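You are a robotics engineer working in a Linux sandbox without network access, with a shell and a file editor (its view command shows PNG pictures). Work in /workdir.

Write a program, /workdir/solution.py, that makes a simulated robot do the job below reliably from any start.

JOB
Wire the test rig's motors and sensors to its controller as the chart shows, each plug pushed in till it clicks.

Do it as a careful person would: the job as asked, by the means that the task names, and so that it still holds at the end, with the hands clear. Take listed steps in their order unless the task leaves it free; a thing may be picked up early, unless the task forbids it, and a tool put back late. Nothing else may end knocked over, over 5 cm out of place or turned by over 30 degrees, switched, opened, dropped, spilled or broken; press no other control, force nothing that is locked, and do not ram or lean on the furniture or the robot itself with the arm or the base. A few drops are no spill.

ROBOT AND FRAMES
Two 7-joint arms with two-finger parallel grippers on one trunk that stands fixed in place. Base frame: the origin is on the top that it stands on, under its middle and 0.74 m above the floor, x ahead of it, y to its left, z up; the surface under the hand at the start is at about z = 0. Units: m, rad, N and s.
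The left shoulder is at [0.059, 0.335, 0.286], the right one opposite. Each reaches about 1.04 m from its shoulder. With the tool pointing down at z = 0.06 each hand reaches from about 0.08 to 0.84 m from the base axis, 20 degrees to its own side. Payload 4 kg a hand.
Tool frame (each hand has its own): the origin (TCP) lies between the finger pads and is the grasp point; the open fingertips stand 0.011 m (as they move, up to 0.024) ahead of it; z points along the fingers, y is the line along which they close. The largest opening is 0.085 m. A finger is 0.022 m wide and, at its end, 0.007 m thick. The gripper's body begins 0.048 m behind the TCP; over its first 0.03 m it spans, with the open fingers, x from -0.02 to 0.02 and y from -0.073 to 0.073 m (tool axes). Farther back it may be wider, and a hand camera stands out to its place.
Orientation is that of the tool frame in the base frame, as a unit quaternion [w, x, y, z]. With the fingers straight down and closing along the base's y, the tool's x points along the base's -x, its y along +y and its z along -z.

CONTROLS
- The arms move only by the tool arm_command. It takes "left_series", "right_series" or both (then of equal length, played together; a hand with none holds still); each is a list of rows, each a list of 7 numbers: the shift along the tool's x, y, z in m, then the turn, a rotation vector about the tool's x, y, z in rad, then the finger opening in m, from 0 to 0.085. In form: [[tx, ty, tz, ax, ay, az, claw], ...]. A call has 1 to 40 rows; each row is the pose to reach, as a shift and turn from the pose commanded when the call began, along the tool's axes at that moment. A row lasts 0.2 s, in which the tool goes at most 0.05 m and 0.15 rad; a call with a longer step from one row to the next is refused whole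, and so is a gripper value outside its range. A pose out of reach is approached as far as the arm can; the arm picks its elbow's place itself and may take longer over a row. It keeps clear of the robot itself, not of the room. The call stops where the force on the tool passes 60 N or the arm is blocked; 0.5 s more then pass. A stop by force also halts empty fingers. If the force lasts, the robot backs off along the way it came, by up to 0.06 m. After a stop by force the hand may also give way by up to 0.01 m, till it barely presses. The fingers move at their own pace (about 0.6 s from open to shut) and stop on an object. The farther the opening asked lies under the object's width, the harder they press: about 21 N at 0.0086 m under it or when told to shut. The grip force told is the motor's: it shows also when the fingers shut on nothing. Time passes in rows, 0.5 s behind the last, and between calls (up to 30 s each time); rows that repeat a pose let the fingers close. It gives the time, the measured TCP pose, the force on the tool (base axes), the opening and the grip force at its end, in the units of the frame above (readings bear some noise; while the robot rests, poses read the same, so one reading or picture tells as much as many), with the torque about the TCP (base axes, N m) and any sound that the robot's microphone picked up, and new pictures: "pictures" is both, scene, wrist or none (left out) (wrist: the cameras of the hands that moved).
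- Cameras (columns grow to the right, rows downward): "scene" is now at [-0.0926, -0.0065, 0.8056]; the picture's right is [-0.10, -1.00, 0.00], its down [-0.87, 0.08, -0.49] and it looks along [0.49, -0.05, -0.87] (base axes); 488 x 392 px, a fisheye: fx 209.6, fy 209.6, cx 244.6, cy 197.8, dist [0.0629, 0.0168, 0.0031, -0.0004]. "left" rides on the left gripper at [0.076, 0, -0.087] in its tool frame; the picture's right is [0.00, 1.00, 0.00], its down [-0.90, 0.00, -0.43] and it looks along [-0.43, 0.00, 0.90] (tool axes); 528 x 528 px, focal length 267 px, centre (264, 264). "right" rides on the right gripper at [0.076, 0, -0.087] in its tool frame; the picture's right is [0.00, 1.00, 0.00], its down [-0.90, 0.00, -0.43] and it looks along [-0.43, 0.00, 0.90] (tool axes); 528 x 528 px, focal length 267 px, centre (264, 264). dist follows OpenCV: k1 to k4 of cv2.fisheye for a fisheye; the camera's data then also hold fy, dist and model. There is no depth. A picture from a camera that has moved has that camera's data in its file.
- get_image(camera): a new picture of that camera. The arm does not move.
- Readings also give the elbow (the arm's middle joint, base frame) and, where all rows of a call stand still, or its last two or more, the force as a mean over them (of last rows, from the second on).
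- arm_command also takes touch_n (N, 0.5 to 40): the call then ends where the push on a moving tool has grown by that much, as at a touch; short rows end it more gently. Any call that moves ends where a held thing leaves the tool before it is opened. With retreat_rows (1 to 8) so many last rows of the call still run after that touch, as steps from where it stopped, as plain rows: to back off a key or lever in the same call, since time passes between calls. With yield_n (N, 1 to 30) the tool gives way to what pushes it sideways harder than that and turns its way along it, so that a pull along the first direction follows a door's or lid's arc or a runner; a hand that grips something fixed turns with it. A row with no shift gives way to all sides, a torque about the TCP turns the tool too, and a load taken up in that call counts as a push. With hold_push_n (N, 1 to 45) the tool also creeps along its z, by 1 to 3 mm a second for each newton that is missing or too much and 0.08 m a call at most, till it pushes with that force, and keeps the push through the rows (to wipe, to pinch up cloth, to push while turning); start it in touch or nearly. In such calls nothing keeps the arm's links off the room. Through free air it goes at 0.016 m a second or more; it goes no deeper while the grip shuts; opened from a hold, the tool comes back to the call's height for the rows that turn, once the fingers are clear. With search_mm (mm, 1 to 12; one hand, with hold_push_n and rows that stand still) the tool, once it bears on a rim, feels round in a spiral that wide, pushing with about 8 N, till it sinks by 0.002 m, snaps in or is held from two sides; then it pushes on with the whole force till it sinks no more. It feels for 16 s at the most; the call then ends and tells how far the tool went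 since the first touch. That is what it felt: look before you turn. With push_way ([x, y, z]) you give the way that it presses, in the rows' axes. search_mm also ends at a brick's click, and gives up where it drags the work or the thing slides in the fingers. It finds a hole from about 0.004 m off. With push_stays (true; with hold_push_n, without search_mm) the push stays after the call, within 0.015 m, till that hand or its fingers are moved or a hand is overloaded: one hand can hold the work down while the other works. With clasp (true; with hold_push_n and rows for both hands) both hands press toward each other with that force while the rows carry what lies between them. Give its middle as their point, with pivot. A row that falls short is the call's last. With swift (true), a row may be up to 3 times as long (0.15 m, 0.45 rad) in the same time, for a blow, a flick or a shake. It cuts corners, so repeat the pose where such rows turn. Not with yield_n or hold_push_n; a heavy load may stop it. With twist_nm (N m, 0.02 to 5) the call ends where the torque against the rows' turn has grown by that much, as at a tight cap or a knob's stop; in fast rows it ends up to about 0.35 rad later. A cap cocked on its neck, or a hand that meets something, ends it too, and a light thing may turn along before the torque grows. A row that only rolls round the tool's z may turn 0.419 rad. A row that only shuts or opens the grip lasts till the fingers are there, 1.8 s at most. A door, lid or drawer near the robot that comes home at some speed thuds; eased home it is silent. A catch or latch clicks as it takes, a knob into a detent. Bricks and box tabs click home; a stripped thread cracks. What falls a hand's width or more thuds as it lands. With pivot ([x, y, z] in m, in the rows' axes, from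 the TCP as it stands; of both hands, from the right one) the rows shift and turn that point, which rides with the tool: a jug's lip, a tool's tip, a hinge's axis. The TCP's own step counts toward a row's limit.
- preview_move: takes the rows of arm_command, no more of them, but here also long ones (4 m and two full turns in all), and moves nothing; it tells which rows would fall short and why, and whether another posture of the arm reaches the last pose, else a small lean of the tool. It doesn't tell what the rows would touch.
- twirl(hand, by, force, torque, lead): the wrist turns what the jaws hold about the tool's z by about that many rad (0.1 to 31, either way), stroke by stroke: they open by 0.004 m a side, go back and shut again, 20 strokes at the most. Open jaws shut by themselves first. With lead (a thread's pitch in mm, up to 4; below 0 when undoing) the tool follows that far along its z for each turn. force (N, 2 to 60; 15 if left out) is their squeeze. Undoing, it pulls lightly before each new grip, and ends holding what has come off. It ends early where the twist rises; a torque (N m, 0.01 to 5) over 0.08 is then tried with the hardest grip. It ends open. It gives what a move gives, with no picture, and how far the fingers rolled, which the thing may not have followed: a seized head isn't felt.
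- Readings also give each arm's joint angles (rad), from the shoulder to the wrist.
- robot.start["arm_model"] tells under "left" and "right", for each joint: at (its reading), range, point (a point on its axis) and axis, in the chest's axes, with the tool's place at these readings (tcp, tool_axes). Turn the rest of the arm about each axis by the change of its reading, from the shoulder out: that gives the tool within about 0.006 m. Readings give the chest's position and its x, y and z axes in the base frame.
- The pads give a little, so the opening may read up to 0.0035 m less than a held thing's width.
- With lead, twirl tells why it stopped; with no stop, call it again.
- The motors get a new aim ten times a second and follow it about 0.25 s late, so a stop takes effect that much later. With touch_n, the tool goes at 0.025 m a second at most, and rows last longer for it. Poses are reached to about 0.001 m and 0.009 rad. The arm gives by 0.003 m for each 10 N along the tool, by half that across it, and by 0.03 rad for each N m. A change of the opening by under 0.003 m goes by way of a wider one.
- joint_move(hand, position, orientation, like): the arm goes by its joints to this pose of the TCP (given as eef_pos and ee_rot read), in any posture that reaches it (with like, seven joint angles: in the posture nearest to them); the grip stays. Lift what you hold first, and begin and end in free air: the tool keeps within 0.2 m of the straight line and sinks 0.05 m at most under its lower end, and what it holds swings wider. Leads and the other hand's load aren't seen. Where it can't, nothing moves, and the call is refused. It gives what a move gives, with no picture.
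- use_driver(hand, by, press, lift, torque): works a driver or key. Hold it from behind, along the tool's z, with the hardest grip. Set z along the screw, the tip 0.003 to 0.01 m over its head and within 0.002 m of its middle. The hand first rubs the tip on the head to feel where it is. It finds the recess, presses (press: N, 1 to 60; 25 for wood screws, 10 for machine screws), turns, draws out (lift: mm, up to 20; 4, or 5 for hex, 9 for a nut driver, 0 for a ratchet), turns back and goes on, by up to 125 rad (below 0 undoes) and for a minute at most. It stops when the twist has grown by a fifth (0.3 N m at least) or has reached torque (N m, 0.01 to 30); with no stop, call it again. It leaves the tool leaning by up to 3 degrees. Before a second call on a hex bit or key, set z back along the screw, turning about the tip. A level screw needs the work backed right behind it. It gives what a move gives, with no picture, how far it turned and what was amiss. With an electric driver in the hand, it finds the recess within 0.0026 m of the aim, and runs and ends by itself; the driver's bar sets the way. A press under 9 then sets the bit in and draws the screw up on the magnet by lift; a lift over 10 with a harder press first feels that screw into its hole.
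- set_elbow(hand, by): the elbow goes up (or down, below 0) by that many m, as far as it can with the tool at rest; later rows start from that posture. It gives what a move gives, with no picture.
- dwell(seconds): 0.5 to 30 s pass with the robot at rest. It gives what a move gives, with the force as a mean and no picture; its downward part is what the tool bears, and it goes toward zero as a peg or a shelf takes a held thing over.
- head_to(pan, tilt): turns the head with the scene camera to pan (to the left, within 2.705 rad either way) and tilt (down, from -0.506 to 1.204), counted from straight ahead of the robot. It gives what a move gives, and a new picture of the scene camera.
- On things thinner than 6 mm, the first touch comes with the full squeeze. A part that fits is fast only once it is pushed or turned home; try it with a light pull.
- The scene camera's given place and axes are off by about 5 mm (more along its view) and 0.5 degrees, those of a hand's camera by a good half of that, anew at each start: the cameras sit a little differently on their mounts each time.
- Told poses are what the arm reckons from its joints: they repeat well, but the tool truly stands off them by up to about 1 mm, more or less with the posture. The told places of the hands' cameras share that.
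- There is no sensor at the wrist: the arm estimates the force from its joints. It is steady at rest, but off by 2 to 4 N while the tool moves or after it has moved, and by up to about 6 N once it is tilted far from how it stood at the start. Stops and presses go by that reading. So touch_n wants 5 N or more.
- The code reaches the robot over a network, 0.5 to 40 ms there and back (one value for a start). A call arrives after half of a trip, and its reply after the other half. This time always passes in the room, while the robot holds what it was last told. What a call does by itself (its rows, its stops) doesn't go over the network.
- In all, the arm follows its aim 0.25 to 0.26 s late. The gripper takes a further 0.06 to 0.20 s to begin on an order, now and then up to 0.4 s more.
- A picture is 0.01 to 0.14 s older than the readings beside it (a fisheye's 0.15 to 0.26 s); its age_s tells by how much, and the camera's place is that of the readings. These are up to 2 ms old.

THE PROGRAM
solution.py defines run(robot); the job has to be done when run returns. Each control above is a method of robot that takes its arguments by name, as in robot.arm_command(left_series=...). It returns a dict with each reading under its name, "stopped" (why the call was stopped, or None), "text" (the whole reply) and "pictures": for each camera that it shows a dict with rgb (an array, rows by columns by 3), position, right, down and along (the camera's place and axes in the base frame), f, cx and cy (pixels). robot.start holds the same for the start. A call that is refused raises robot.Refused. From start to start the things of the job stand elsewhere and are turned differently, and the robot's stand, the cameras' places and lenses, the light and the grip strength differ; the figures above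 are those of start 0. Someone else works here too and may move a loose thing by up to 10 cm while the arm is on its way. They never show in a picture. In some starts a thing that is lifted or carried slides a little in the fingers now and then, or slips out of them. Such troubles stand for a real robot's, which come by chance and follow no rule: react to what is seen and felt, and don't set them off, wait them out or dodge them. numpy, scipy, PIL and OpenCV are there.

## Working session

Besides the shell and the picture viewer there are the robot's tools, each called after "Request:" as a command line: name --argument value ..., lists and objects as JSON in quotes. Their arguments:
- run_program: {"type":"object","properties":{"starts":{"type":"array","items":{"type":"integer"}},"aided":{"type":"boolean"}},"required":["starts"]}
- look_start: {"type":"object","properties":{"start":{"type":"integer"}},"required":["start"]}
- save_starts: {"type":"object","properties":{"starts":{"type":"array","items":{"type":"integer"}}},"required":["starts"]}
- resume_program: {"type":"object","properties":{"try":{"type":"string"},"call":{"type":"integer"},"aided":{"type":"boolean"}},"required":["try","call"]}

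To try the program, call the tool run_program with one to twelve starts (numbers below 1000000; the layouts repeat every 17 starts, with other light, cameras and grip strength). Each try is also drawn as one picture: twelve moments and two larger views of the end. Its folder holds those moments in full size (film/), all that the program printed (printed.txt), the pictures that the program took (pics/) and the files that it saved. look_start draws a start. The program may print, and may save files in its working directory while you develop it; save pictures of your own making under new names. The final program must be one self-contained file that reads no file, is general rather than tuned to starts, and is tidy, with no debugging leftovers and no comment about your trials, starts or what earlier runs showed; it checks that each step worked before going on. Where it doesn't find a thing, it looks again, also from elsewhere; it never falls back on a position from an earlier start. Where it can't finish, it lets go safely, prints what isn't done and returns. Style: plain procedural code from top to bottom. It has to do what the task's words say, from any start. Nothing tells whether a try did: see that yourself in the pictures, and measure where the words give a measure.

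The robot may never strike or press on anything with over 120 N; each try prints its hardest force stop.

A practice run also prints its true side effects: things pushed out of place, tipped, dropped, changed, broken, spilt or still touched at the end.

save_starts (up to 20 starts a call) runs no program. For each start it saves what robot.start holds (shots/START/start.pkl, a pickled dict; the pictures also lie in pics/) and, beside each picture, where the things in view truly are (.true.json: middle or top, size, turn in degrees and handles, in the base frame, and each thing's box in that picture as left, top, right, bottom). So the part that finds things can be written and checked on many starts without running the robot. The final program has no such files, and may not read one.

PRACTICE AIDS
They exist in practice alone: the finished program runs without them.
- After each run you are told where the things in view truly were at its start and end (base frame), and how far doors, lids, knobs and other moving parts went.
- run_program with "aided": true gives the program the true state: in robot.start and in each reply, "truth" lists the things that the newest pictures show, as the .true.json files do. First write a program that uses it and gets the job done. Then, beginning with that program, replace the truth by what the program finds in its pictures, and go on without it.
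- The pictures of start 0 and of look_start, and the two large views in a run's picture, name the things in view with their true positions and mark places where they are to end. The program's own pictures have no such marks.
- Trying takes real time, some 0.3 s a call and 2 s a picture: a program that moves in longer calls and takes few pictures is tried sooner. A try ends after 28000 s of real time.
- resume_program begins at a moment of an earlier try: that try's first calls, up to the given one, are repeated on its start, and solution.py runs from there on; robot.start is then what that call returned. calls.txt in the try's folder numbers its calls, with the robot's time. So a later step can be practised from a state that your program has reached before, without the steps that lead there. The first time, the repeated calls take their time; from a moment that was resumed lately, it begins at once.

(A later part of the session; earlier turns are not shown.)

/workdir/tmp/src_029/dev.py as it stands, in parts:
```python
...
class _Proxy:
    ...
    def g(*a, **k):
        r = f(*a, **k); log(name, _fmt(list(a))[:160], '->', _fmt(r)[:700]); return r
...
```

View /workdir/tmp/g.png

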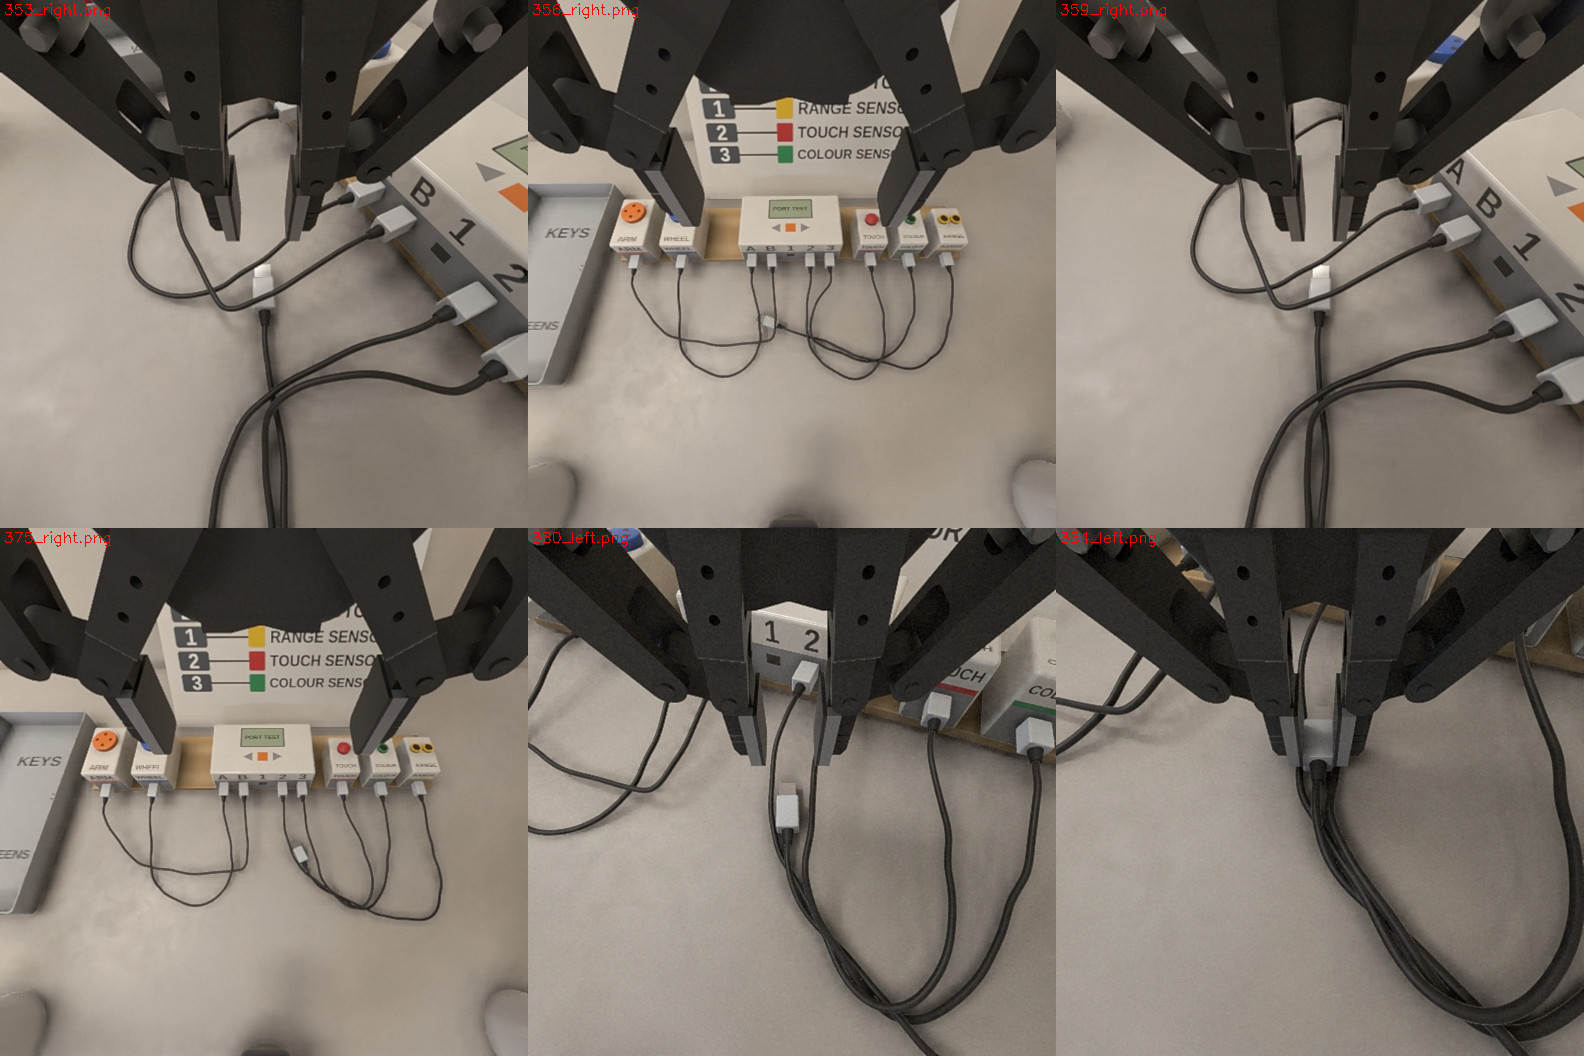

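```bash
cd /workdir && cat src/e_plan.py
```

```text
# ---------------------------------------------------------------- what the hands can do

def seat(socket, short=0.0):
    """A plug's place in a socket, or so many m short of it."""
    return {"at": rig_point(-BODY[0] / 2 - short, socket["left"], SOCKET_Z), "yaw": state["rig"]["yaw"]}


def grip_of(thing):
    """How a thing is taken: a plug by its body, unless it says by its boot, or a spot of cable."""
    return thing.get("by", "body")


def grasp_pose(thing, pitch, roll=0.0):
    """The hand's pose for taking a plug from the table, or a spot of cable, which it may also take turned about."""
    axes, grip = tool(thing["yaw"] + thing.get("turn", 0.0), pitch, roll), GRIPS[grip_of(thing)]
    z = max(grip["z"], 0.0004 + 0.015 * abs(np.sin(roll))) + 0.011 * abs(np.sin(pitch))
    return beside(thing, grip["ahead"], 0.0, z) - TIP * axes[:, 2], axes


def carrying_pose(plug, pitch):
    """The hand's pose when the plug that it took from the table is at this place."""
    position, axes = grasp_pose(plug, pitch)
    return position + (plug["at"][2] - BODY[2] / 2) * UP, axes


def within_reach(hand, position, axes):
    """Whether an arm reaches a pose without leaning back, with room between the hand and the robot's mast and arms."""
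    wrist = position - WRIST * axes[:, 2] - state["shoulder"][hand]
    if (not 0.252 < np.linalg.norm(wrist) < 0.725 or np.linalg.norm(wrist - UPPER_ARM * UP) < 0.26
            or not -0.9 < -SIDE[hand] * yaw_of(axes) < 3.0):
        return False
    points = position + np.vstack([HAND_OUTLINE, WRIST_OUTLINE]) @ axes.T
    posts = [(np.zeros(3), 0.06), (state["shoulder"][hand], 0.065), (state["shoulder"][OTHER[hand]], 0.075)]
    return all(np.linalg.norm((points - post)[:, :2], axis=1).min() > radius for post, radius in posts)


def clear_of_rig(position, axes):
    """Whether the hand has room beside the rig, the plugs in it and the chart, and stays over the work area."""
    points = np.stack(rig_coordinates(position + np.vstack([HAND_OUTLINE, WRIST_OUTLINE]) @ axes.T), 1)
    boxes = [(0, 0.3, 0.0, RIG_LENGTH / 2, BOARD_HEIGHT), (0.14, 0.4, 0.0, 0.22, 0.5)]
    for socket in state["sockets"]:
        boxes += [(0, 0.3, socket["left"], 0.028, RIG_HEIGHT), (0.015, 0.3, socket["left"], 0.028, RIG_HEIGHT + 0.016)]
        if socket["filled"]:
            boxes.append((-0.036, 0, socket["left"], 0.009, SOCKET_Z + 0.008))
    front, back, middle, half, top = np.array(boxes).T[..., None]
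    ahead, left, z = points.T
    outside = np.maximum([np.maximum(front - ahead, ahead - back), abs(left - middle) - half, z - top], 0)
    return abs(left[:len(HAND_OUTLINE)]).max() < 0.49 and np.linalg.norm(outside, axis=0).min() > 0.004


def has_room(hand, position, axes):
    return (within_reach(hand, position, axes) and within_reach(hand, position + 0.08 * UP, axes)
            and clear_of_rig(position, axes))


def can_take(hand, thing, pitch, roll=0.0):
    return has_room(hand, *grasp_pose(thing, pitch, roll))


def can_insert(hand, socket, pitch):
    return pitch >= 0 and all(within_reach(hand, *carrying_pose(seat(socket, short), pitch))
                              for short in (-0.004, STAND_OFF))


def lean_cost(pitch, roll):
    return 0.6 * abs(pitch - PITCHES[0]) + 0.4 * abs(roll) + 2 * abs(pitch * roll) + 0.3 * (abs(roll) > 0.35)


def dark_on_top(patch, plug, aheads, lefts):
    """The share of a part of a plug's top that another cable hides."""
    return (read_map(patch, "dark", beside(plug, *np.meshgrid(aheads, lefts), BODY[2])) > 0.4).mean()


def crowding(patch, plugs, thing):
    """What lies in the fingers' way round a plug or a spot of cable: 0 for nothing, 1 or more if it is blocked."""
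    by = grip_of(thing)
    middle, inner = GRIPS[by]["ahead"], GRIPS[by]["opening"] / 2
    ahead, left = np.meshgrid(middle + np.linspace(-0.013, 0.013, 14), inner + np.linspace(-0.001, 0.01, 8))
    under_fingers = beside(thing, np.vstack([ahead, ahead]), np.vstack([left, -left]), 0.003)
    cables = (read_map(patch, "dark", under_fingers) * read_map(patch, "open", under_fingers) > 0.6).mean()
    along = np.linspace(-BODY[0] / 2 - BOOT, BODY[0] / 2 + NOSE, 20)
    outline = np.outer([-1, 0, 1], np.where(abs(along) < 0.013, BODY[1] / 2, 0.0045))
    room = 1.0
    for other in plugs:
        if by == "cable" or np.linalg.norm(other["at"] - thing["at"]) > 0.004:
            offset = beside(other, np.tile(along, (3, 1)), outline) - thing["at"]
            room = min(room, np.maximum(abs(offset @ heading(thing["yaw"]) - middle) - 0.011,
                                        abs(offset @ leftward(thing["yaw"])) - inner - 0.007).min())
    blocked = 1.0 if room < 0.0015 else 0.2 * (room < 0.005)
    if by == "cable":
        return blocked + 25 * cables
    covered = 12 * dark_on_top(patch, thing, np.linspace(-0.009, 0.010, 14), np.linspace(-0.005, 0.005, 8))
    if patch["cell"] < 0.001:
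        covered += 20 * max(dark_on_top(patch, thing, np.linspace(-0.012, 0.012, 25), side * np.linspace(0.005, 0.0065, 3))
                            for side in (-1, 1))
    return blocked + min(2 * cables, 0.4) + min(covered, 1.0) * (by == "body")


def alongside(patch, way, offset):
    """Where it is dark to the left and to the right of a cable."""
    fine = np.concatenate([np.linspace(a, b, 3, endpoint=False) for a, b in zip(way, way[1:])])
    across = np.cross(np.gradient(fine, axis=0), UP)
    across *= offset / np.linalg.norm(across, axis=1, keepdims=True)
    return 1 * (read_map(patch, "dark", np.array([fine + across, fine - across])) > 0.5)


def crossings(patch, way):
    """How many other strands cross a cable."""
    return np.sum(np.diff(alongside(patch, way, 0.008)) > 0, 1).min()


def loops_over(points, side=0):
    """How many finished leads reach with their loops over any of these points; with a side, only those on the other one."""
    ahead, left, _ = rig_coordinates(points)
    count = 0
    for device, port in state["pairs"]:
        middle, half = (device["left"] + port["left"]) / 2, abs(device["left"] - port["left"]) / 2
        if device["filled"] and port["filled"] and side * middle <= 0:
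            count += np.any((abs(left - middle) < half + 0.02) & (ahead > -np.sqrt((CABLE / 2) ** 2 - half ** 2)))
    return count


def free_room(patch, plug, way):
    """For each cell of the table, the distance to the nearest thing other than this lead."""
    taken = ((patch["dark"] > 0.5) | (cv2.blur(paleness(patch), (3, 3)) > 0.45) | ~patch["open"]).astype(np.uint8)
    own = [(beside(plug, ahead), 0.011) for ahead in (-0.02, -0.012, 0.0, 0.012, 0.02)]
    for point, radius in own + [(point, 0.0045) for point in way[:50]]:
        offset = at_height(patch["view"], point, patch["points"][0, 0, 2]) - patch["points"][0, 0]
        cell = [int(round(offset @ axis / patch["cell"])) for axis in (leftward(patch["yaw"]), heading(patch["yaw"]))]
        cv2.circle(taken, cell, int(round(radius / patch["cell"])), 0, -1)
    return cv2.distanceTransform(1 - taken, cv2.DIST_L2, 5) * patch["cell"]


def moved_along(held, plug, spot):
    """Where the held part of a lead gets to when its plug goes to a spot."""
    behind = np.linalg.norm((held["at"] - plug["at"])[:2])
    return dict(held, at=beside(spot, -behind, 0.0, held["at"][2]), yaw=spot["yaw"])


def laying_pose(plan, spot):
    """The hand's pose for laying its load on a spot: as it was taken, or leaning far over to tip a plug."""
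    if "tipping" not in plan:
        return grasp_pose(moved_along(plan["held"], plan["plug"], spot), plan["pitch"], plan["roll"])
    axes = tool(spot["yaw"], 0.0, plan["tipping"])
    return beside(spot, GRIPS["boot"]["ahead"], 0.0, 0.012) - TIP * axes[:, 2], axes


def likely_spots(scene, plan):
    """Places to which a plug could be shifted: their cost, the place, and the yaw that it will spring back to."""
    patch, plug, held, way = scene["patch"], plan["plug"], plan["held"], plan["way"]
    room, strands = free_room(patch, plug, way), crossings(patch, way)
    behind = np.linalg.norm((held["at"] - plug["at"])[:2])
    pivot = way[min(len(way) - 1, 30 + int(behind / 0.007))]
    root = seat(plan["anchor"], 0.07)["at"] if plan["anchor"] else None
    spots = []
    for offset in (np.indices((25, 25)).reshape(2, -1).T - 12) * 0.015:
        at = plug["at"] + [*offset, 0.0]
        spot = {"at": at, "yaw": np.arctan2(*(plug["at"] - at if behind > 0.09 else at - pivot)[1::-1])}
        end = moved_along(held, plug, spot)["at"]
        if np.linalg.norm(offset) < 0.035 or abs(wrap(spot["yaw"] - held["yaw"])) > 1.3 or min(at[0], end[0]) < 0.08:
            continue
        if root is not None and np.linalg.norm(end - root) > max(0.29 - behind, np.linalg.norm(held["at"] - root)):
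            continue
        free = read_map(patch, room, beside(spot, np.linspace(-0.025, 0.02, 5))).min()
        tail = read_map(patch, room, beside(spot, np.linspace(-0.065, -0.03, 6))).min()
        outward = max(0.0, rig_coordinates(held["at"])[0] - rig_coordinates(end)[0])
        pushed = max(0.0, np.linalg.norm(plug["at"] - pivot) - np.linalg.norm(at - pivot)) * (behind <= 0.09)
        cost = (2 * np.linalg.norm(offset) + 3 * pushed + 40 * max(0, 0.028 - free) + 20 * max(0, 0.012 - tail)
                + 15 * max(0, rig_coordinates(at)[0] + 0.09) + 3 * outward * min(strands, 3))
        if "aside" in plan:
            cost += 30 * max(0, 0.03 - offset @ plan["aside"][:2])
        for bend in (0.0,) if grip_of(held) == "cable" else (0.0, 0.5, -0.5):
            spots.append((cost + 0.6 * abs(bend), dict(spot, yaw=wrap(spot["yaw"] + bend)), wrap(spot["yaw"] + bend / 2)))
    return spots


def clear_spot(scene, plan):
    """A free place to lay a plug, from which a hand can take it to its socket, or at least shift it on."""
    inserters = [(hand, pitch) for pitch in PITCHES for hand in state["hands"] if can_insert(hand, plan["socket"], pitch)]
    spots = likely_spots(scene, plan)
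    ranked = [(cost, spot, yaw, inserters) for cost, spot, yaw in spots]
    ranked += [(cost + 2.5 + abs(yaw), spot, yaw, [(hand, PITCHES[0]) for hand in state["hands"]])
               for cost, spot, yaw in spots]
    for cost, spot, yaw, takers in sorted(ranked, key=lambda entry: entry[0]):
        margins = [{"at": spot["at"] + 0.015 * heading(turn), "yaw": yaw} for turn in np.arange(4) * np.pi / 2]
        if (has_room(plan["hand"], *laying_pose(plan, spot))
                and all(any(can_take(hand, near, pitch) for hand, pitch in takers) for near in margins)):
            return cost, spot
    return np.inf, None


def options(scene, task):
    """Ways to get on with a task: push its plug in, or first shift it by its body, its boot or its cable."""
    plug, way = task["plug"], task["way"]
    boot, found = dict(plug, by="boot"), []
    leans = sorted(((pitch, roll) for pitch in PITCHES + (-0.15, -0.3) for roll in ROLLS), key=lambda lean: lean_cost(*lean))
    for hand in state["hands"]:
        usable = [lean for lean in leans if can_take(hand, plug, *lean)]
        direct = [lean for lean in usable if task["certain"] and can_insert(hand, task["socket"], lean[0])]
        found += [(1.0 * (abs(lean[1]) > 0.3), "insert", plug, hand, *lean) for lean in direct[:3]]
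        found += [(0.35, "shift", plug, hand, *lean) for lean in usable[:2]]
        found += [(0.55, "shift", boot, hand, *lean) for lean in leans
                  if abs(lean[0]) < 0.2 and abs(lean[1]) < 0.25 and can_take(hand, boot, *lean)][:2]
        for k in range(3, min(len(way) - 3, 57), 2):
            spot = {"at": way[k] * [1, 1, 0] + 0.002 * UP, "yaw": np.arctan2(*(way[k - 3] - way[k + 3])[1::-1]), "by": "cable"}
            company = alongside(scene["patch"], way[max(k - 7, 2):k + 8], 0.0055).mean()
            cost = 0.8 + 0.012 * k + 5 * company + 1.5 * loops_over(spot["at"])
            found += [(cost + 0.15 * turn, "shift", dict(spot, turn=turn), hand, 0.0, 0.0) for turn in (0.0, np.pi)
                      if can_take(hand, dict(spot, turn=turn), 0.0)]
    plans = []
    for cost, action, held, hand, pitch, roll in found:
        crowded = crowding(scene["patch"], scene["plugs"], held)
        cost += task["cost"] + lean_cost(pitch, roll) + crowded + 1.5 * (crowded >= 1)
        cost += sum(0.8 for at, step in state["failures"]
                    if step in (action, grip_of(held)) and np.linalg.norm(at - held["at"]) < 0.015)
        plans.append(dict(task, cost=cost, action=action, held=held, hand=hand, pitch=pitch, roll=roll))
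    return plans


# ---------------------------------------------------------------- which plug goes where

def move_odds(before, plugs):
    """The odds against each plug being one that was seen before, by how far it would have moved."""
    return np.array([2 * np.log1p(np.sum((plug["at"] - before["at"]) ** 2) / 0.01 ** 2) for plug in plugs])


def follow_cables(patch, plugs):
    """Trace the cable from each plug to each other one. Two plugs that lie as a lead's did before are likelier a pair."""
    layer = cable_layer(patch, plugs)
    traces = [trace(patch, layer, plug, plugs) for plug in plugs]
    costs = np.array([[min(cost, POOR_WAY) for cost, _ in each[0]] for each in traces])
    for first, second, sure in state["leads"]:
        costs = costs - 2 * sure * np.maximum(6 - np.add.outer(move_odds(first, plugs), move_odds(second, plugs)), 0)
    return {"patch": patch, "plugs": plugs, "layer": layer, "costs": (costs + costs.T) / 2,
            "traced": [each[0] for each in traces], "likeliest": [each[1] for each in traces]}


def best_matching(costs, without=()):
    """The cheapest way to join the plugs in pairs, but for some: its cost and its pairs."""
    indices = [index for index in range(len(costs)) if index not in without]
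    return min((sum(costs[pair] for pair in pairs), pairs) for pairs in matchings(indices))


def partner_odds(scene, k):
    """The odds against each plug being the other end of one plug's lead, seeing that the rest have to make pairs too."""
    costs = scene["costs"]
    odds = np.array([np.inf if j == k else costs[k, j] + best_matching(costs, [k, j])[0] for j in range(len(costs))])
    return odds - best_matching(costs)[0]


def wrong_plug(scene, plan):
    """Whether the cables show that a plan has inserted another lead's plug. If so, note which may be the right one."""
    anchor, socket, plugs = plan["anchor"], plan["socket"], scene["plugs"]
    if not (anchor and anchor["filled"] and socket["filled"]):
        return False
    odds = partner_odds(follow_cables(scene["patch"], plugs + [seat(socket), seat(anchor)]), len(plugs) + 1)[:-1]
    log("CHECK", odds[-1])
    wrong = odds[-1] > 4 + plan["margin"]
    if wrong:
        anchor["known"] = list(zip(plugs + [plan["plug"]], np.minimum(odds, POOR_WAY)))
    return wrong


def note_leads(scene):
    """Remember the loose leads, and the plugs that were dragged along with the lead just wired."""
    plugs, before = scene["plugs"], [plug for lead in state["leads"] for plug in lead[:2]]
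    if len(plugs) < len(before):
        state["dragged"] += [plug for plug in plugs if move_odds(plug, before).min() > 4.6]
    state["leads"] = [(plugs[j], plugs[k], np.sum(partner_odds(scene, j) < 3) == 1) for j, k in best_matching(scene["costs"])[1]]


def note_fallen(socket):
    """A plug that has come out of a socket is the one that wasn't on the table before, and is no other lead's."""
    fallen = seat(socket, 0.05)
    for each, other in state["pairs"] + [pair[::-1] for pair in state["pairs"]]:
        if other is socket:
            each["known"] = [(plug, POOR_WAY) for plug in state["loose"]] + [(fallen, 0.0)]
        elif each["known"]:
            each["known"] = each["known"] + [(fallen, POOR_WAY)]
    state["loose"].append(fallen)


def least_sum(costs):
    return costs[linear_sum_assignment(costs)].sum()


def recall(known, plugs):
    """The odds against each plug being the one sought, from (plug, odds) as they were known before."""
    moves, odds = np.zeros((max(len(known), len(plugs)), len(plugs))), np.zeros(max(len(known), len(plugs)))
    for j, (before, odds[j]) in enumerate(known):
        moves[j] = move_odds(before, plugs)
    return np.array([min(odds[j] + moves[j, k] + least_sum(np.delete(np.delete(moves, j, 0), k, 1)) for j in range(len(odds)))
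                     for k in range(len(plugs))]) - least_sum(moves)


def plug_at_end(way):
    """Where an unseen plug should lie, at the start of this way."""
    yaw = np.arctan2(*(way[0] - way[4])[1::-1])
    return {"at": way[0] * [1, 1, 0] + (BODY[0] / 2 + BOOT) * heading(yaw) + BODY[2] / 2 * UP, "yaw": yaw}


def finishing_task(scene, anchor, socket):
    """Find the free end of the lead that sits in one socket of a pair, by its cable and by what has moved."""
    plugs, task = scene["plugs"], {"socket": socket, "anchor": anchor, "known": anchor["known"], "certain": False, "cost": 0.0}
    traced, likeliest = trace(scene["patch"], scene["layer"], seat(anchor), plugs)
    unseen = dict(task, plug=plug_at_end(likeliest[::-1]), way=likeliest[::-1])
    if not plugs:
        return unseen
    recalled = recall(anchor["known"], plugs)
    odds = recalled + [min(traced[k][0], POOR_WAY) + best_matching(scene["costs"], [k])[0] for k in range(len(plugs))]
    k, odds = odds.argmin(), odds - odds.min()
    cost, way = traced[k]
    log("totals", np.sort(odds)[1:3], cost, recalled[k])
    if way is None and scene["missing"] and recalled[k] > 2.5:
        return unseen
    certain = np.sum(odds < 3) == 1 and cost + recalled[k] < NO_WAY + 2.5 and (way is not None or not scene["missing"])
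    if certain or not scene["missing"]:
        task["known"] = list(zip(plugs, np.minimum(odds if certain else recalled - recalled.min(), 12)))
    likely = state["doubts"] > 5 and np.sum(odds < 3 - 0.25 * state["doubts"]) <= 1
    return dict(task, plug=plugs[k], way=scene["likeliest"][k] if way is None else way[::-1], certain=certain or likely,
                margin=np.delete(odds, k).min(initial=np.inf))


def clearing_tasks(scene, task):
    """Shift aside the plugs that hem in a task's plug, each away from it."""
    wanted, tasks = task["plug"], []
    for other, way in zip(scene["plugs"], scene["likeliest"]):
        if crowding(scene["patch"], [other], wanted) > crowding(scene["patch"], [], wanted):
            aside = leftward(wanted["yaw"]) * np.sign((other["at"] - wanted["at"]) @ leftward(wanted["yaw"]))
            tasks.append(dict(task, plug=other, way=way, certain=False, cost=0.5, aside=aside))
    return tasks


def starting_task(scene, k, pair, side):
    """The first end of a loose lead. The device's end comes first, and so do leads that finished loops would bury."""
    plugs, odds = scene["plugs"], partner_odds(scene, k)
    way = scene["traced"][k][odds.argmin()][1] if odds.min() < 1 else None
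    way = scene["likeliest"][k] if way is None else way
    ahead, left, _ = rig_coordinates(np.array([plugs[k]["at"], *way]))
    socket = pair[0] if side * (left[0] - left[-1]) > 0 else pair[1]
    pushed = max(0.0, 0.31 - np.linalg.norm(way[-1] - seat(socket, 0.05)["at"]))
    cost = (3 * pushed + 20 * np.clip(-ahead.max(), 0.03, 0.08) - 12 * ahead.mean() + 1.5 * (ahead[-1] > -0.015)
            + 2.0 * (socket is pair[1]))
    dragged = all(move_odds(plugs[j], state["dragged"]).min(initial=np.inf) < 3 for j in (k, odds.argmin()))
    known = [(plugs[j], min(odds[j], POOR_WAY)) for j in range(len(plugs)) if j != k]
    return {"plug": plugs[k], "way": way, "socket": socket, "anchor": None, "known": known, "certain": True, "cost": cost,
            "caught": int(loops_over(way, side) + dragged > 1)}


def starting_tasks(scene, side):
    """Ways to begin the next lead on one side, the sides in turn. A lead that is caught on the other side is left for it."""
    pairs = [(device, port) for device, port in state["pairs"] if side * (device["left"] - port["left"]) > 0]
    waiting = sorted((pair for pair in pairs if not pair[0]["filled"]), key=lambda pair: -side * pair[1]["left"])
    tasks = [starting_task(scene, k, pair, side) for pair in waiting[:1] for k in range(len(scene["plugs"]))]
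    for task in tasks:
        task["cost"] += 1.2 * len(pairs) - 1.8 * len(waiting) + 3.0 * (task["caught"] > min(each["caught"] for each in tasks))
    return tasks


def list_tasks(scene):
    """What could be done next: the free end of a half-wired lead, else the first end of a loose one."""
    scene.update(follow_cables(scene["patch"], scene["plugs"]))
    begun = [pair if pair[0]["filled"] else pair[::-1] for pair in state["pairs"] if pair[0]["filled"] != pair[1]["filled"]]
    if begun:
        tasks = [finishing_task(scene, *pair) for pair in begun]
        return tasks + [each for task in tasks for each in clearing_tasks(scene, task)]
    if not scene["missing"]:
        note_leads(scene)
    log("dragged", len(state["dragged"]))
    return starting_tasks(scene, 1) + starting_tasks(scene, -1)
```

```bash
cd /workdir && cat src/d_leads.py; sed -n 305,420p src/f_skills.py
```

```text
# ---------------------------------------------------------------- plugs and cables

def read_map(patch, layer, points, beyond=0.0):
    """Values of a table map's layer where the camera sees these points."""
    offset = at_height(patch["view"], points, patch["points"][0, 0, 2]) - patch["points"][0, 0]
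    cells = np.stack([offset @ heading(patch["yaw"]), offset @ leftward(patch["yaw"])]) / patch["cell"]
    image = patch[layer] if isinstance(layer, str) else layer
    return map_coordinates(image.astype(np.float32, copy=False), cells, order=1, cval=beyond)


def beside(plug, ahead, left=0.0, z=None):
    """Points given from a plug's middle, along its nose and to its left."""
    points = plug["at"] + np.multiply.outer(ahead, heading(plug["yaw"])) + np.multiply.outer(left, leftward(plug["yaw"]))
    return points if z is None else points * [1, 1, 0] + np.multiply.outer(z, UP)


def paleness(patch):
    """How much each cell looks like a plug's body, which is lighter and bluer than the table."""
    pale = 0.65 * np.clip(patch["blue"] / 0.12, -0.2, 1) + 0.35 * np.clip((patch["light"] - 1) / 0.2, 0, 1)
    return (pale * (1 - patch["dark"])).astype(np.float32)


def fit_plug(patch, pale, plug):
    """Sharpen a plug's place and yaw by its body's outline and its black boot."""
    sight = (plug["at"] - patch["view"]["position"]) / (patch["view"]["position"][2] - plug["at"][2])
    slant = sight @ heading(plug["yaw"])
    boot = min(BOOT_RADIUS * slant, BODY[2] / 2 * slant) - BODY[0] / 2
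    width = BODY[1] / 2 + BODY[2] / 2 * abs(sight @ leftward(plug["yaw"]))
    rim = max(0.001, patch["cell"])
    marks = []
    for side in (-1, 1):
        for along in np.linspace(-0.007, 0.009, 5):
            marks += [(along, side * (width - rim), 1, 0), (along, side * (width + rim), -1, 0)]
        marks += [(boot + rim, side * 0.001, 0, -2), (boot - rim, side * 0.001, 0, 2), (boot + 0.004, side * 0.003, 1, -1)]
        for along in np.linspace(-0.004, -0.014, 5):
            marks += [(boot + along, side * 0.0008, 0, 0.6), (boot + along, side * 0.0045, 0, -0.3)]
    ahead, left, by_pale, by_dark = np.array(marks).T
    best = np.array([*plug["at"][:2], plug["yaw"]])
    for step, turn, n in ((0.0012, 0.06, 5), (0.0003, 0.015, 3)):
        trials = best + (np.indices([2 * n + 1] * 3).reshape(3, -1).T - n) * [step, step, turn]
        cos, sin = np.cos(trials[:, 2:]), np.sin(trials[:, 2:])
        points = np.stack([trials[:, :1] + ahead * cos - left * sin, trials[:, 1:2] + ahead * sin + left * cos,
                           np.full((len(trials), len(marks)), plug["at"][2])], -1)
        best = trials[(read_map(patch, pale, points) @ by_pale + read_map(patch, "dark", points) @ by_dark).argmax()]
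    return dict(plug, at=np.array([best[0], best[1], plug["at"][2]]), yaw=wrap(best[2]))


def find_plugs(patch):
    """The plugs that lie on a patch of the table: middle of the body, yaw of the nose, and how sure each is."""
    pale, cell = paleness(patch), patch["cell"]
    reach = int(0.026 / cell)
    rows, columns = np.mgrid[-reach:reach + 1, -reach:reach + 1] * cell
    turns = np.arange(0, 2 * np.pi, np.pi / 16)
    scores = []
    for turn in turns:
        ahead, left = rows * np.cos(turn) + columns * np.sin(turn), abs(columns * np.cos(turn) - rows * np.sin(turn))
        body = (abs(ahead) < 0.011) & (left < 0.0065)
        round_it = (left > 0.0105) & (left < 0.0155) & (abs(ahead) < 0.012) | (abs(ahead + 0.02) < 0.003) & (left < 0.009)
        boot = (abs(ahead + 0.02) < 0.005) & (left < 0.002)
        bodily = cv2.filter2D(pale, -1, (body / body.sum() - round_it / round_it.sum()).astype(np.float32))
        booted = cv2.filter2D(patch["dark"].astype(np.float32), -1, (boot / boot.sum()).astype(np.float32))
        scores.append(np.clip(bodily, 0, 1) * np.sqrt(np.clip(booted, 0, 1)))
    score, turn = np.max(scores, 0) * patch["open"], turns[np.argmax(scores, 0)]
    plugs = []
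    for i, j in sorted(np.argwhere((score == maximum_filter(score, 5)) & (score > 0.45)), key=lambda c: -score[tuple(c)]):
        plug = {"at": patch["points"][i, j], "yaw": wrap(turn[i, j] + patch["yaw"]), "sure": float(score[i, j])}
        if all(np.linalg.norm(plug["at"] - beside(known, np.array([0.0, 0.012])), axis=1).min() > 0.0135 for known in plugs):
            plugs.append(fit_plug(patch, pale, plug))
    return plugs


def cable_height(start_z, s):
    """Height of a cable s m on from a boot at start_z."""
    droop = 0.04 + 3.0 * max(start_z - BODY[2] / 2, 0.0)
    return 0.0025 + (start_z - 0.0025) * (1 + np.cos(np.pi * min(s / droop, 1.0))) / 2


def cable_layer(patch, plugs):
    """Where a cable may run: dark lines, beneath the plugs and out of sight."""
    dark = patch["dark"].astype(np.float32)
    wide = cv2.morphologyEx(dark, cv2.MORPH_OPEN, np.ones([int(0.016 / patch["cell"])] * 2, np.uint8))
    layer = cv2.GaussianBlur(dark - 0.6 * wide, (0, 0), 0.0009 / patch["cell"])
    crest = patch["open"] & (layer > 0.3) & (layer > 0.85 * maximum_filter(layer, 3))
    layer = np.clip(layer / (np.percentile(layer[crest], 15) if crest.any() else 1), 0, 1)
    layer[patch["unseen"]] = 0.55
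    for plug in plugs:
        offset = patch["points"] - at_height(patch["view"], beside(plug, 0.005), patch["points"][0, 0, 2])
        under = (abs(offset @ heading(plug["yaw"])) < 0.021) & (abs(offset @ leftward(plug["yaw"])) < 0.011)
        layer[under] = np.maximum(layer[under], 0.6)
    return layer


def way_back(history, index):
    """The points of the way that ends at this index of a search's last step."""
    way = []
    for points, parents in history[::-1]:
        way.append(points[index])
        index = parents[index]
    return np.array(way[::-1])


def trace(patch, layer, start, ends):
    """Follow the cable from a plug's boot. Give the cost and way to each of the ends, and the likeliest way of all."""
    step, boot = 0.005, -BODY[0] / 2 - BOOT
    bends = np.array([-0.36, -0.24, -0.14, -0.065, 0, 0.065, 0.14, 0.24, 0.36])
    at, yaw = np.tile(beside(start, boot), (3, 1)), start["yaw"] + np.pi + np.array([-0.15, 0.0, 0.15])
    cost, history = np.zeros(3), []
    best = [(NO_WAY, None)] * len(ends)
    for count in range(1, int((CABLE + 0.05) / step)):
        parents = np.repeat(np.arange(len(at)), len(bends))
        bend = np.tile(bends, len(at))
        z = cable_height(start["at"][2], count * step)
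        yaw = yaw[parents] + bend
        run = np.sqrt(step ** 2 - (z - at[0, 2]) ** 2)
        at = np.stack([at[parents, 0] + run * np.cos(yaw), at[parents, 1] + run * np.sin(yaw), np.full(len(yaw), z)], 1)
        cost = cost[parents] + 1.2 * (1 - read_map(patch, layer, at)) ** 2 + (bend / 0.55) ** 2
        order = np.argsort(cost)
        order = order[cost[order] < cost[order[0]] + 7]
        cells = np.round(at[order, :2] / 0.0015) @ [1e6, 1e3] + np.round(wrap(yaw[order]) / 0.1)
        keep = order[np.sort(np.unique(cells, return_index=True)[1])[:1500]]
        at, yaw, cost = at[keep], yaw[keep], cost[keep]
        history.append((at, parents[keep]))
        if count * step < CABLE - 0.05:
            continue
        for k, end in enumerate(ends):
            miss = at_height(patch["view"], at, end["at"][2]) - beside(end, boot)
            ahead, left = miss @ heading(end["yaw"]), miss @ leftward(end["yaw"])
            spread = 0.009 + 0.2 * (start["at"][2] + end["at"][2] - BODY[2])
            total = (cost + (left / 0.004) ** 2 + (ahead / 0.008) ** 2 + (wrap(yaw - end["yaw"]) / 0.5) ** 2
                     + 0.5 * ((count * step - ahead - CABLE) / spread) ** 2)
            if total.min() < best[k][0]:
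                best[k] = (total.min(), way_back(history, total.argmin()))
    return best, way_back(history[:int(CABLE / step)], 0)


def matchings(indices):
    """All ways to put these in pairs; with an odd count, one stays single."""
    if len(indices) < 2:
        return [[]]
    ways = matchings(indices[1:]) if len(indices) % 2 else []
    for other in indices[1:]:
        rest = [index for index in indices[1:] if index != other]
        ways += [[(indices[0], other)] + more for more in matchings(rest)]
    return ways

    return arrived


def socket_ahead(view, socket):
    """The middle of the socket that shows between the fingers, or None."""
    colours, _, points = face_patch(view, socket["left"], 0.024, SOCKET_Z - 0.022, SOCKET_Z + 0.022)
    contrast, solid = socket_response(colours)
    offset = points - rig_point(0, socket["left"], SOCKET_Z)
    near = (abs(offset @ leftward(state["rig"]["yaw"])) < 0.009) & (abs(offset[..., 2]) < 0.009)
    best = np.unravel_index(np.argmax(np.where(near, contrast + solid, -9)), contrast.shape)
    return at_height(view, points[best], SOCKET_Z) if solid[best] > 0.0 else None


def short_of(hand, hold, socket):
    """How far the held plug still has to go to its seat."""
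    return (holding_pose(hold, seat(socket))[0] - pose(hand)[0]) @ heading(state["rig"]["yaw"])


def press(hand, hold, socket, beyond):
    """A short press past the seat and back to it, too brief to shove the rig. Tell whether the latch clicked."""
    position, axes = pose(hand)
    way, short = heading(state["rig"]["yaw"]), short_of(hand, hold, socket)
    steps = (short + beyond, short + beyond, short - 0.002)
    command(hand, [row(hand, (position, axes), position + step * way, axes) for step in steps])
    log("press", beyond, short * 1000, short_of(hand, hold, socket) * 1000, heard("snap"))
    return heard("snap")


def press_home(hand, hold, socket, entered):
    """Press the held plug till it clicks, feeling for the socket's middle where it doesn't slide in freely."""
    for beyond in (0.006, 0.009, 0.012):
        if holds_plug(hand) and not heard("snap") and (not entered or short_of(hand, hold, socket) > NOSE - 0.002):
            command(hand, [row(hand, pose(hand), *pose(hand))] * 3, hold_push_n=8, search_mm=4,
                    push_way=[float(v) for v in hold["nose"]])
            log("search", short_of(hand, hold, socket) * 1000)
        if heard("snap"):
            return True
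        if short_of(hand, hold, socket) > NOSE - 0.002 or not holds_plug(hand):
            return False
        if press(hand, hold, socket, beyond):
            return True
        entered = False
    return False


def push_in(hand, hold, socket):
    """Enter the held plug gently and press it home."""
    before = holding_pose(hold, seat(socket, NOSE + 0.005))
    move(hand, [before], step=0.005)
    settle(hand, *before)
    entered = move(hand, [holding_pose(hold, seat(socket, 0.0065))], step=0.002, touch_n=8)
    log("entry", entered, short_of(hand, hold, socket) * 1000, np.array(state["last"][hand + "_ft_force"]))
    return press_home(hand, hold, socket, entered)


def fit_to_insert(hand, hold, socket):
    """Whether the plug, held like this, can be seated before the fingers meet the rig."""
    position, axes = holding_pose(hold, seat(socket))
    fingers = position + np.array([[-0.011, 0.0, TIP], [-0.011, 0.0, -0.015]]) @ axes.T
    return (not on_its_side(hand) and rig_coordinates(fingers)[0].max() < -0.001
            and would_reach(hand, [holding_pose(hold, seat(socket, short)) for short in (STAND_OFF, -0.004)]))


def touch_face(hand):
    """From before a socket, touch the rig's face above it with the held plug and come back. Give the pose at the touch."""
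    position, axes = pose(hand)
    near, far = (position + 0.012 * UP + ahead * heading(state["rig"]["yaw"]) for ahead in (0.01, 0.045))
    move(hand, [(near, axes)], step=0.005)
    move(hand, [(far, axes)], step=0.001, touch_n=6)
    touched = pose(hand)
    log("touch", bool(state["last"]["stopped"]), np.array(state["last"][hand + "_ft_force"]))
    move(hand, [(near, axes), (position, axes)], step=0.008, rest=1)
    return touched


def felt_hold(hand, hold, touched):
    """A picture tells which way the plug's nose lies, and a touch how far. Give the hold that fits both, or None."""
    tip = hold["middle"] + (BODY[0] / 2 + NOSE) * hold["nose"]
    sight = tip - state["mount"][hand]
    farther = -rig_coordinates(touched[0] + touched[1] @ tip)[0] - TOUCH_SLACK
    log("felt", farther * 1000)
    if not -0.009 < farther < 0.007:
        return None
    return dict(hold, middle=hold["middle"] + sight * farther / (sight @ hold["nose"]) * (abs(farther) > 0.0013))


def aim(hand, hold, socket, by_touch):
    """With the held plug before its socket, find both anew. Give the plug's hold, or None if it can't go in."""
    touched = by_touch and touch_face(hand)
    position, axes = pose(hand)
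    for back in (0.0, 0.012):
        move(hand, [(position - back * heading(state["rig"]["yaw"]) + 0.5 * back * UP, axes)], step=0.01)
        view = look(hand)
        mouth = socket_ahead(view, socket)
        log("mouth", None if mouth is None else (np.array(rig_coordinates(mouth))[:2] - [0, socket["left"]]) * 1000)
        if mouth is not None:
            break
    if mouth is None or on_its_side(hand):
        return None
    track_rig(socket, mouth)
    now = fit_hold(view, hold, False)
    if now["corrected"] > DOUBTFUL and not by_touch:
        return aim(hand, hold, socket, True)
    hold = now if now["corrected"] > 0.002 else hold
    if gap(hand) > BODY[1] + 0.0004:
        leaning = fit_roll(view, hold)
        hold = leaning if fit_to_insert(hand, leaning, socket) else hold
    return felt_hold(hand, hold, touched) if touched else hold


def insert(plan, hold):
    """Carry the held plug to its socket and push it in till it clicks. If it doesn't, aim anew; last of all, grip it anew."""
    hand, socket, taken = plan["hand"], plan["socket"], pose(plan["hand"])
    position, axes = holding_pose(hold, seat(socket, STAND_OFF))
    if not (carry(hand, lift_path(hand, plan["held"], CARRY_Z))
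            and carry(hand, [(position + (CARRY_Z - SOCKET_Z) * UP, axes), (position, axes)])):
```

```bash
cd /workdir && grep -n "GRIPS = " -A6 src/a_motion.py; python3 - <<'E'
import cv2,glob,numpy as np,json
fs=['208_left','232_left','237_right','258_right','284_right','288_left','308_left','312_left','316_left','334_left','338_right','350_right']
ims=[]
for f in fs:
    f='runs/030_start235/pics/'+f+'.png'
    im=cv2.imread(f)[::-1,::-1].copy(); im=(255*(im/255.)**0.8).astype(np.uint8)[130:470]; im=np.ascontiguousarray(im); cv2.putText(im,f.split('/')[-1],(3,14),0,0.5,(0,0,255),1); ims.append(im)
cv2.imwrite('tmp/g.png',np.vstack([np.hstack(ims[i:i+3]) for i in range(0,12,3)]))
E
```

```text
27:GRIPS = {"body": {"ahead": -0.004, "z": 0.0038, "opening": 0.023, "holds": (0.011, 0.0162)},
28-         "boot": {"ahead": -0.026, "z": 0.0035, "opening": 0.014, "holds": (0.002, 0.009)},
29-         "cable": {"ahead": 0.0, "z": 0.0006, "opening": 0.013, "holds": (0.0005, 0.0045)}}
30-PITCHES = (0.08, 0.0, 0.18, 0.3, 0.42)
31-ROLLS = (0.0, 0.1, -0.1, 0.22, -0.22, 0.33, -0.33, 0.42, -0.42)
32-TIPPING_ROLL = 0.95
33-CARRY_Z = 0.07
```

View /workdir/tmp/g.png

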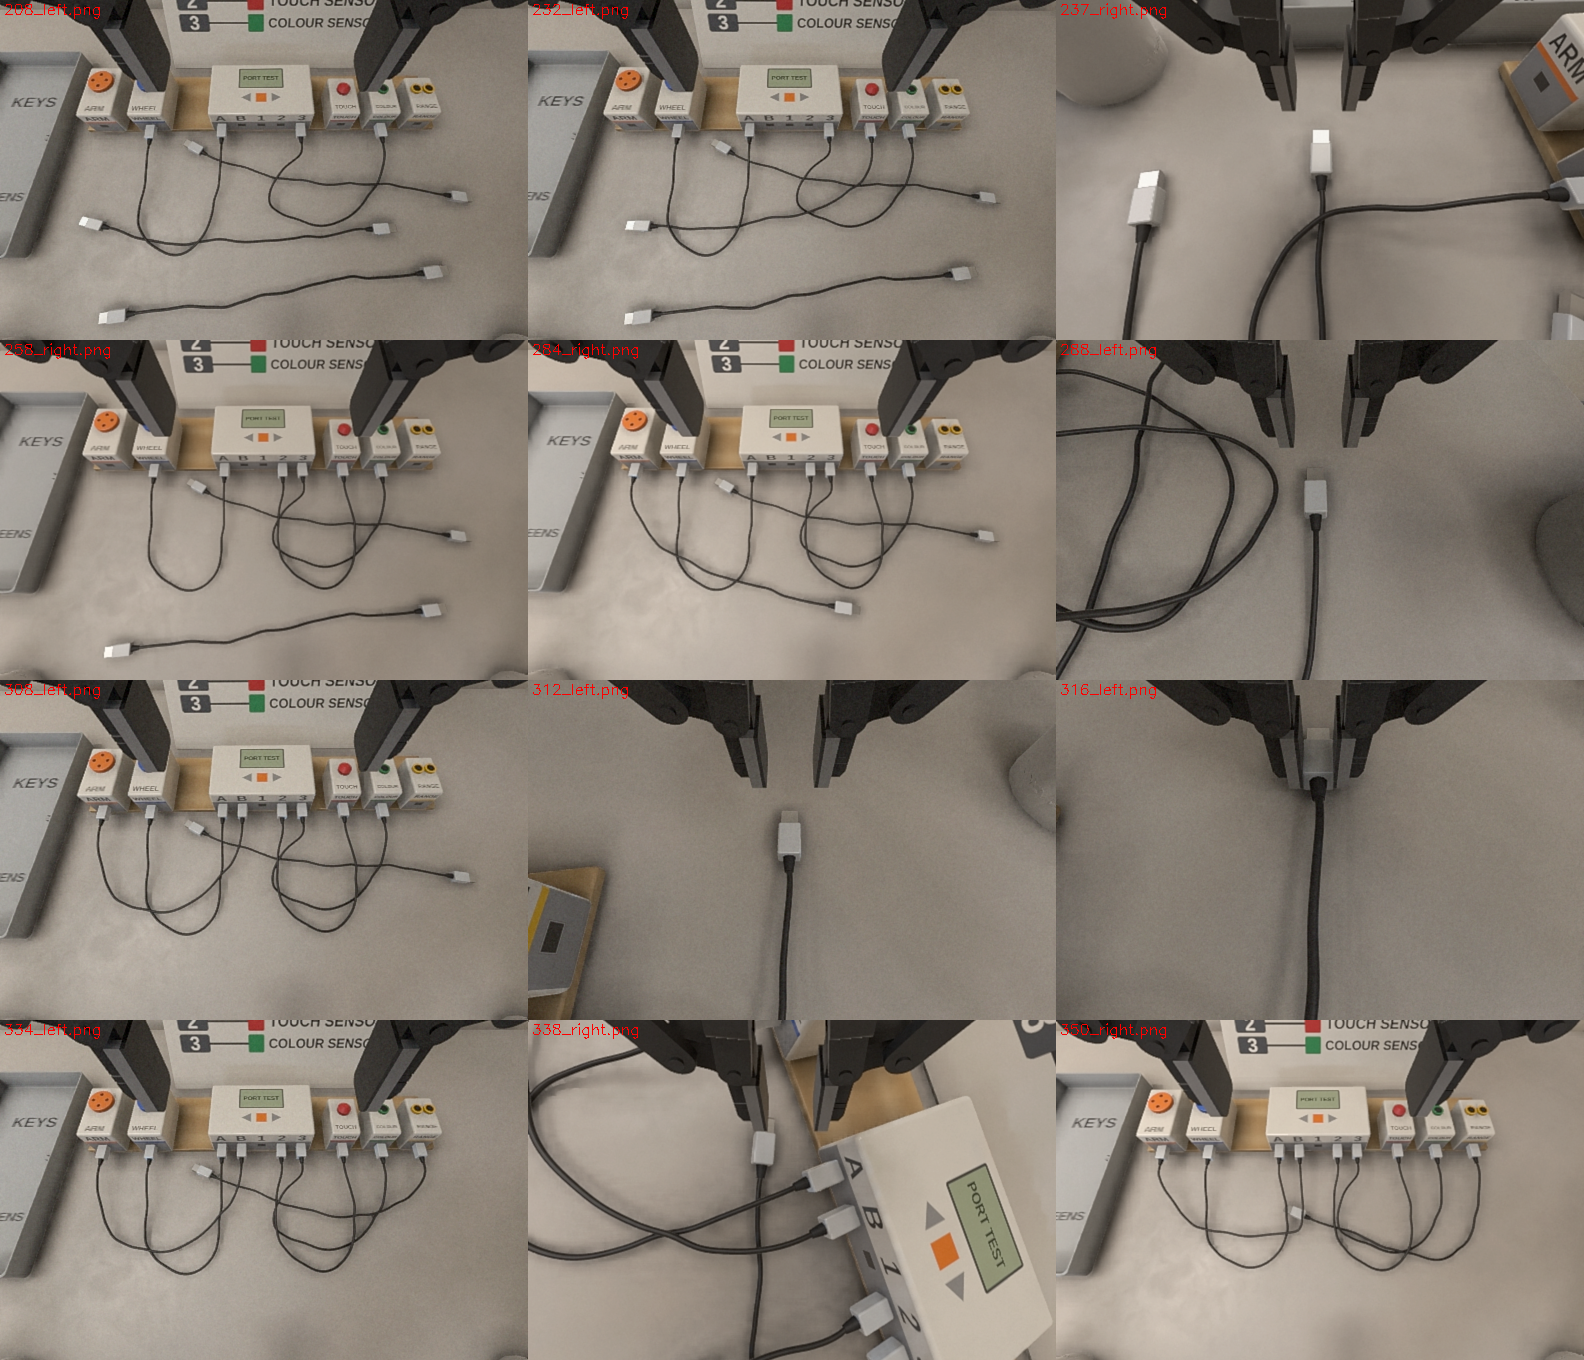

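```bash
cd /workdir && for r in 251 268 229; do echo == $r; python3 tmp/lg.py 030_start$r | grep -E "PLAN|END|stopped|HOOK|UNPLUG|CHECK|pop|dragged|empty.*True" | cut -c1-210; done
```

```text
== 251
REFUSED joint_move it found no way there; nothing moved | dragged 0
#53 insert right [.32 .187] 1.33 p .08 r . s -.063 c . T | tot [28.0 28.0] .73 . | p1.24T | ok | CHECK . | dragged 0
#102 insert left [.295 -.157] -1.45 p .08 r . s .07 c .018 T | tot [22.5 28.6] .85 -. | p.6T | ok | CHECK . | dragged 0
#153 insert right [.243 .234] 1.39 p .08 r . s -.029 c . T | tot [28.7 28.7] .72 . | p.336T | ok | CHECK . | dragged 0
#204 insert left [.194 -.076] -1.59 p .08 r . s .037 c . T | 2/3 | tot [13.6 20.8] .58 1.13 | p-.73T | ok | CHECK . | dragged 2
#229 insert left [.268 .036] -1.46 p .08 r . s -.262 c 5.8 T | 1/2 | cl .4 | gap 0.0132 tips 0.0056 | righting 1 T | cl .366 | gap 0.0000 tips 0.0057 | dragged 2
#255 insert left [.272 .033] -1.40 p .08 r . s -.262 c 5.7 T | 1/2 | cl .67 | gap 0.0132 tips 0.0057 | righting -1 T | cl .277 | gap 0.0080 tips 0.0040 | dragged 2
#321 shift right [.316 .153] 1.03 by:boot p .08 r . s .003 c 1.26 T [.3 .078] 1.56 | tot [] 2.08 . | cl .214 | gap 0.0027 tips 0.0069 | carry stopped [.292 .118 .035] .003 [2.60 4.8 .7]
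#366 insert right [.271 .095] 1.48 p .08 r . s .003 c .214 T | tot [] 1.62 . | cl 1.19 | fit -.8 .14 3.7 | *pop* | touch T [.2 0. -.2] | fit -2.20 -.08 2.35 | felt 1.96 | p.57T | ok | empty .269 T -.002 -. | CH
#413 shift right [.309 .272] 1.69 by:boot p .08 r . s .269 c .8 T [.309 .317] 1.98 | tot [] 9.5 . | cl .232 | gap 0.0040 tips 0.0126 | carry stopped [.304 .241 .036] . [1.50 -1.50 -.5]
== 268
REFUSED joint_move it found no way there; nothing moved | dragged 0
#53 insert right [.322 .186] 1.36 p .08 r . s -.067 c . T | tot [28.7 28.7] .8 -. | p-.012T | ok | CHECK . | dragged 0
#100 insert left [.295 -.155] -1.43 p .08 r . s .066 c .045 T | tot [22.3 28.7] .66 . | fit .6 .1 4.1 | p1.35T | ok | CHECK . | dragged 0
#144 insert right [.245 .234] 1.39 p .08 r . s -.034 c . T | tot [28.8 28.8] .65 . | p1.04T | ok | CHECK . | dragged 0
#195 insert left [.2 -.082] -1.65 p .08 r . s .032 c . T | 2/3 | tot [13.2 21.0] .64 1.27 | p-.224T | ok | CHECK . | dragged 2
#221 insert left [.244 .032] -2.20 p .08 r . s -.266 c 5.7 T | 1/2 | cl .4 | gap 0.0132 tips 0.0044 | righting -1 T | cl .4 | gap 0.0079 tips 0.0050 | *out of reach*(row 2: joint 6, 7 at its end (1 is at the sh
#256 insert left [.199 .019] -2.14 p .08 r . s -.266 c 5.3 T | 1/2 | cl .232 | gap 0.0132 tips 0.0046 | righting -1 T | gap 0.0084 tips 0.0037 | dragged 2
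#286 insert left [.189 .038] -2.39 p .08 r . s -.266 c 5.4 T | 1/2 | cl .259 | gap 0.0199 tips 0.0051 | righting -1 F | cl .61 | gap 0.0132 tips 0.0062 | fit . .2 3.1 | unfit hold .196 | dragged 2
== 229
dragged 0
#109 insert left [.287 -.074] -.79 p .08 r . s .067 c .232 T | tot [11.6 25.2] 1.35 -. | cl .286 | p-.54T | ok | CHECK . | dragged 4
#188 shift right [.22 .012] 1.13 by:boot p .08 r . s -.064 c .75 T [.16 -.003] 1.58 | tot [30.9 30.9] .83 . | cl .161 | gap 0.0028 tips 0.0056 | carry stopped [.204 -.036 .037] .003 [3.5 .8 2.10]
#229 insert right [.166 -.006] 1.45 p .08 r . s -.064 c . T | tot [31.1 31.1] .79 . | p.047T | ok | CHECK . | dragged 4
#275 insert right [.237 .186] 1.50 p .08 r . s -.032 c . T | tot [26.2 28.4] .76 . | cl .2 | p-.177T | ok | CHECK . | dragged 4
#323 insert left [.289 -.135] -1.22 p .08 r . s .035 c .062 T | tot [26.7 26.7] .88 . | cl .339 | mouth [4.3 1.09] | p-.64T | ok | CHECK . | dragged 4
```

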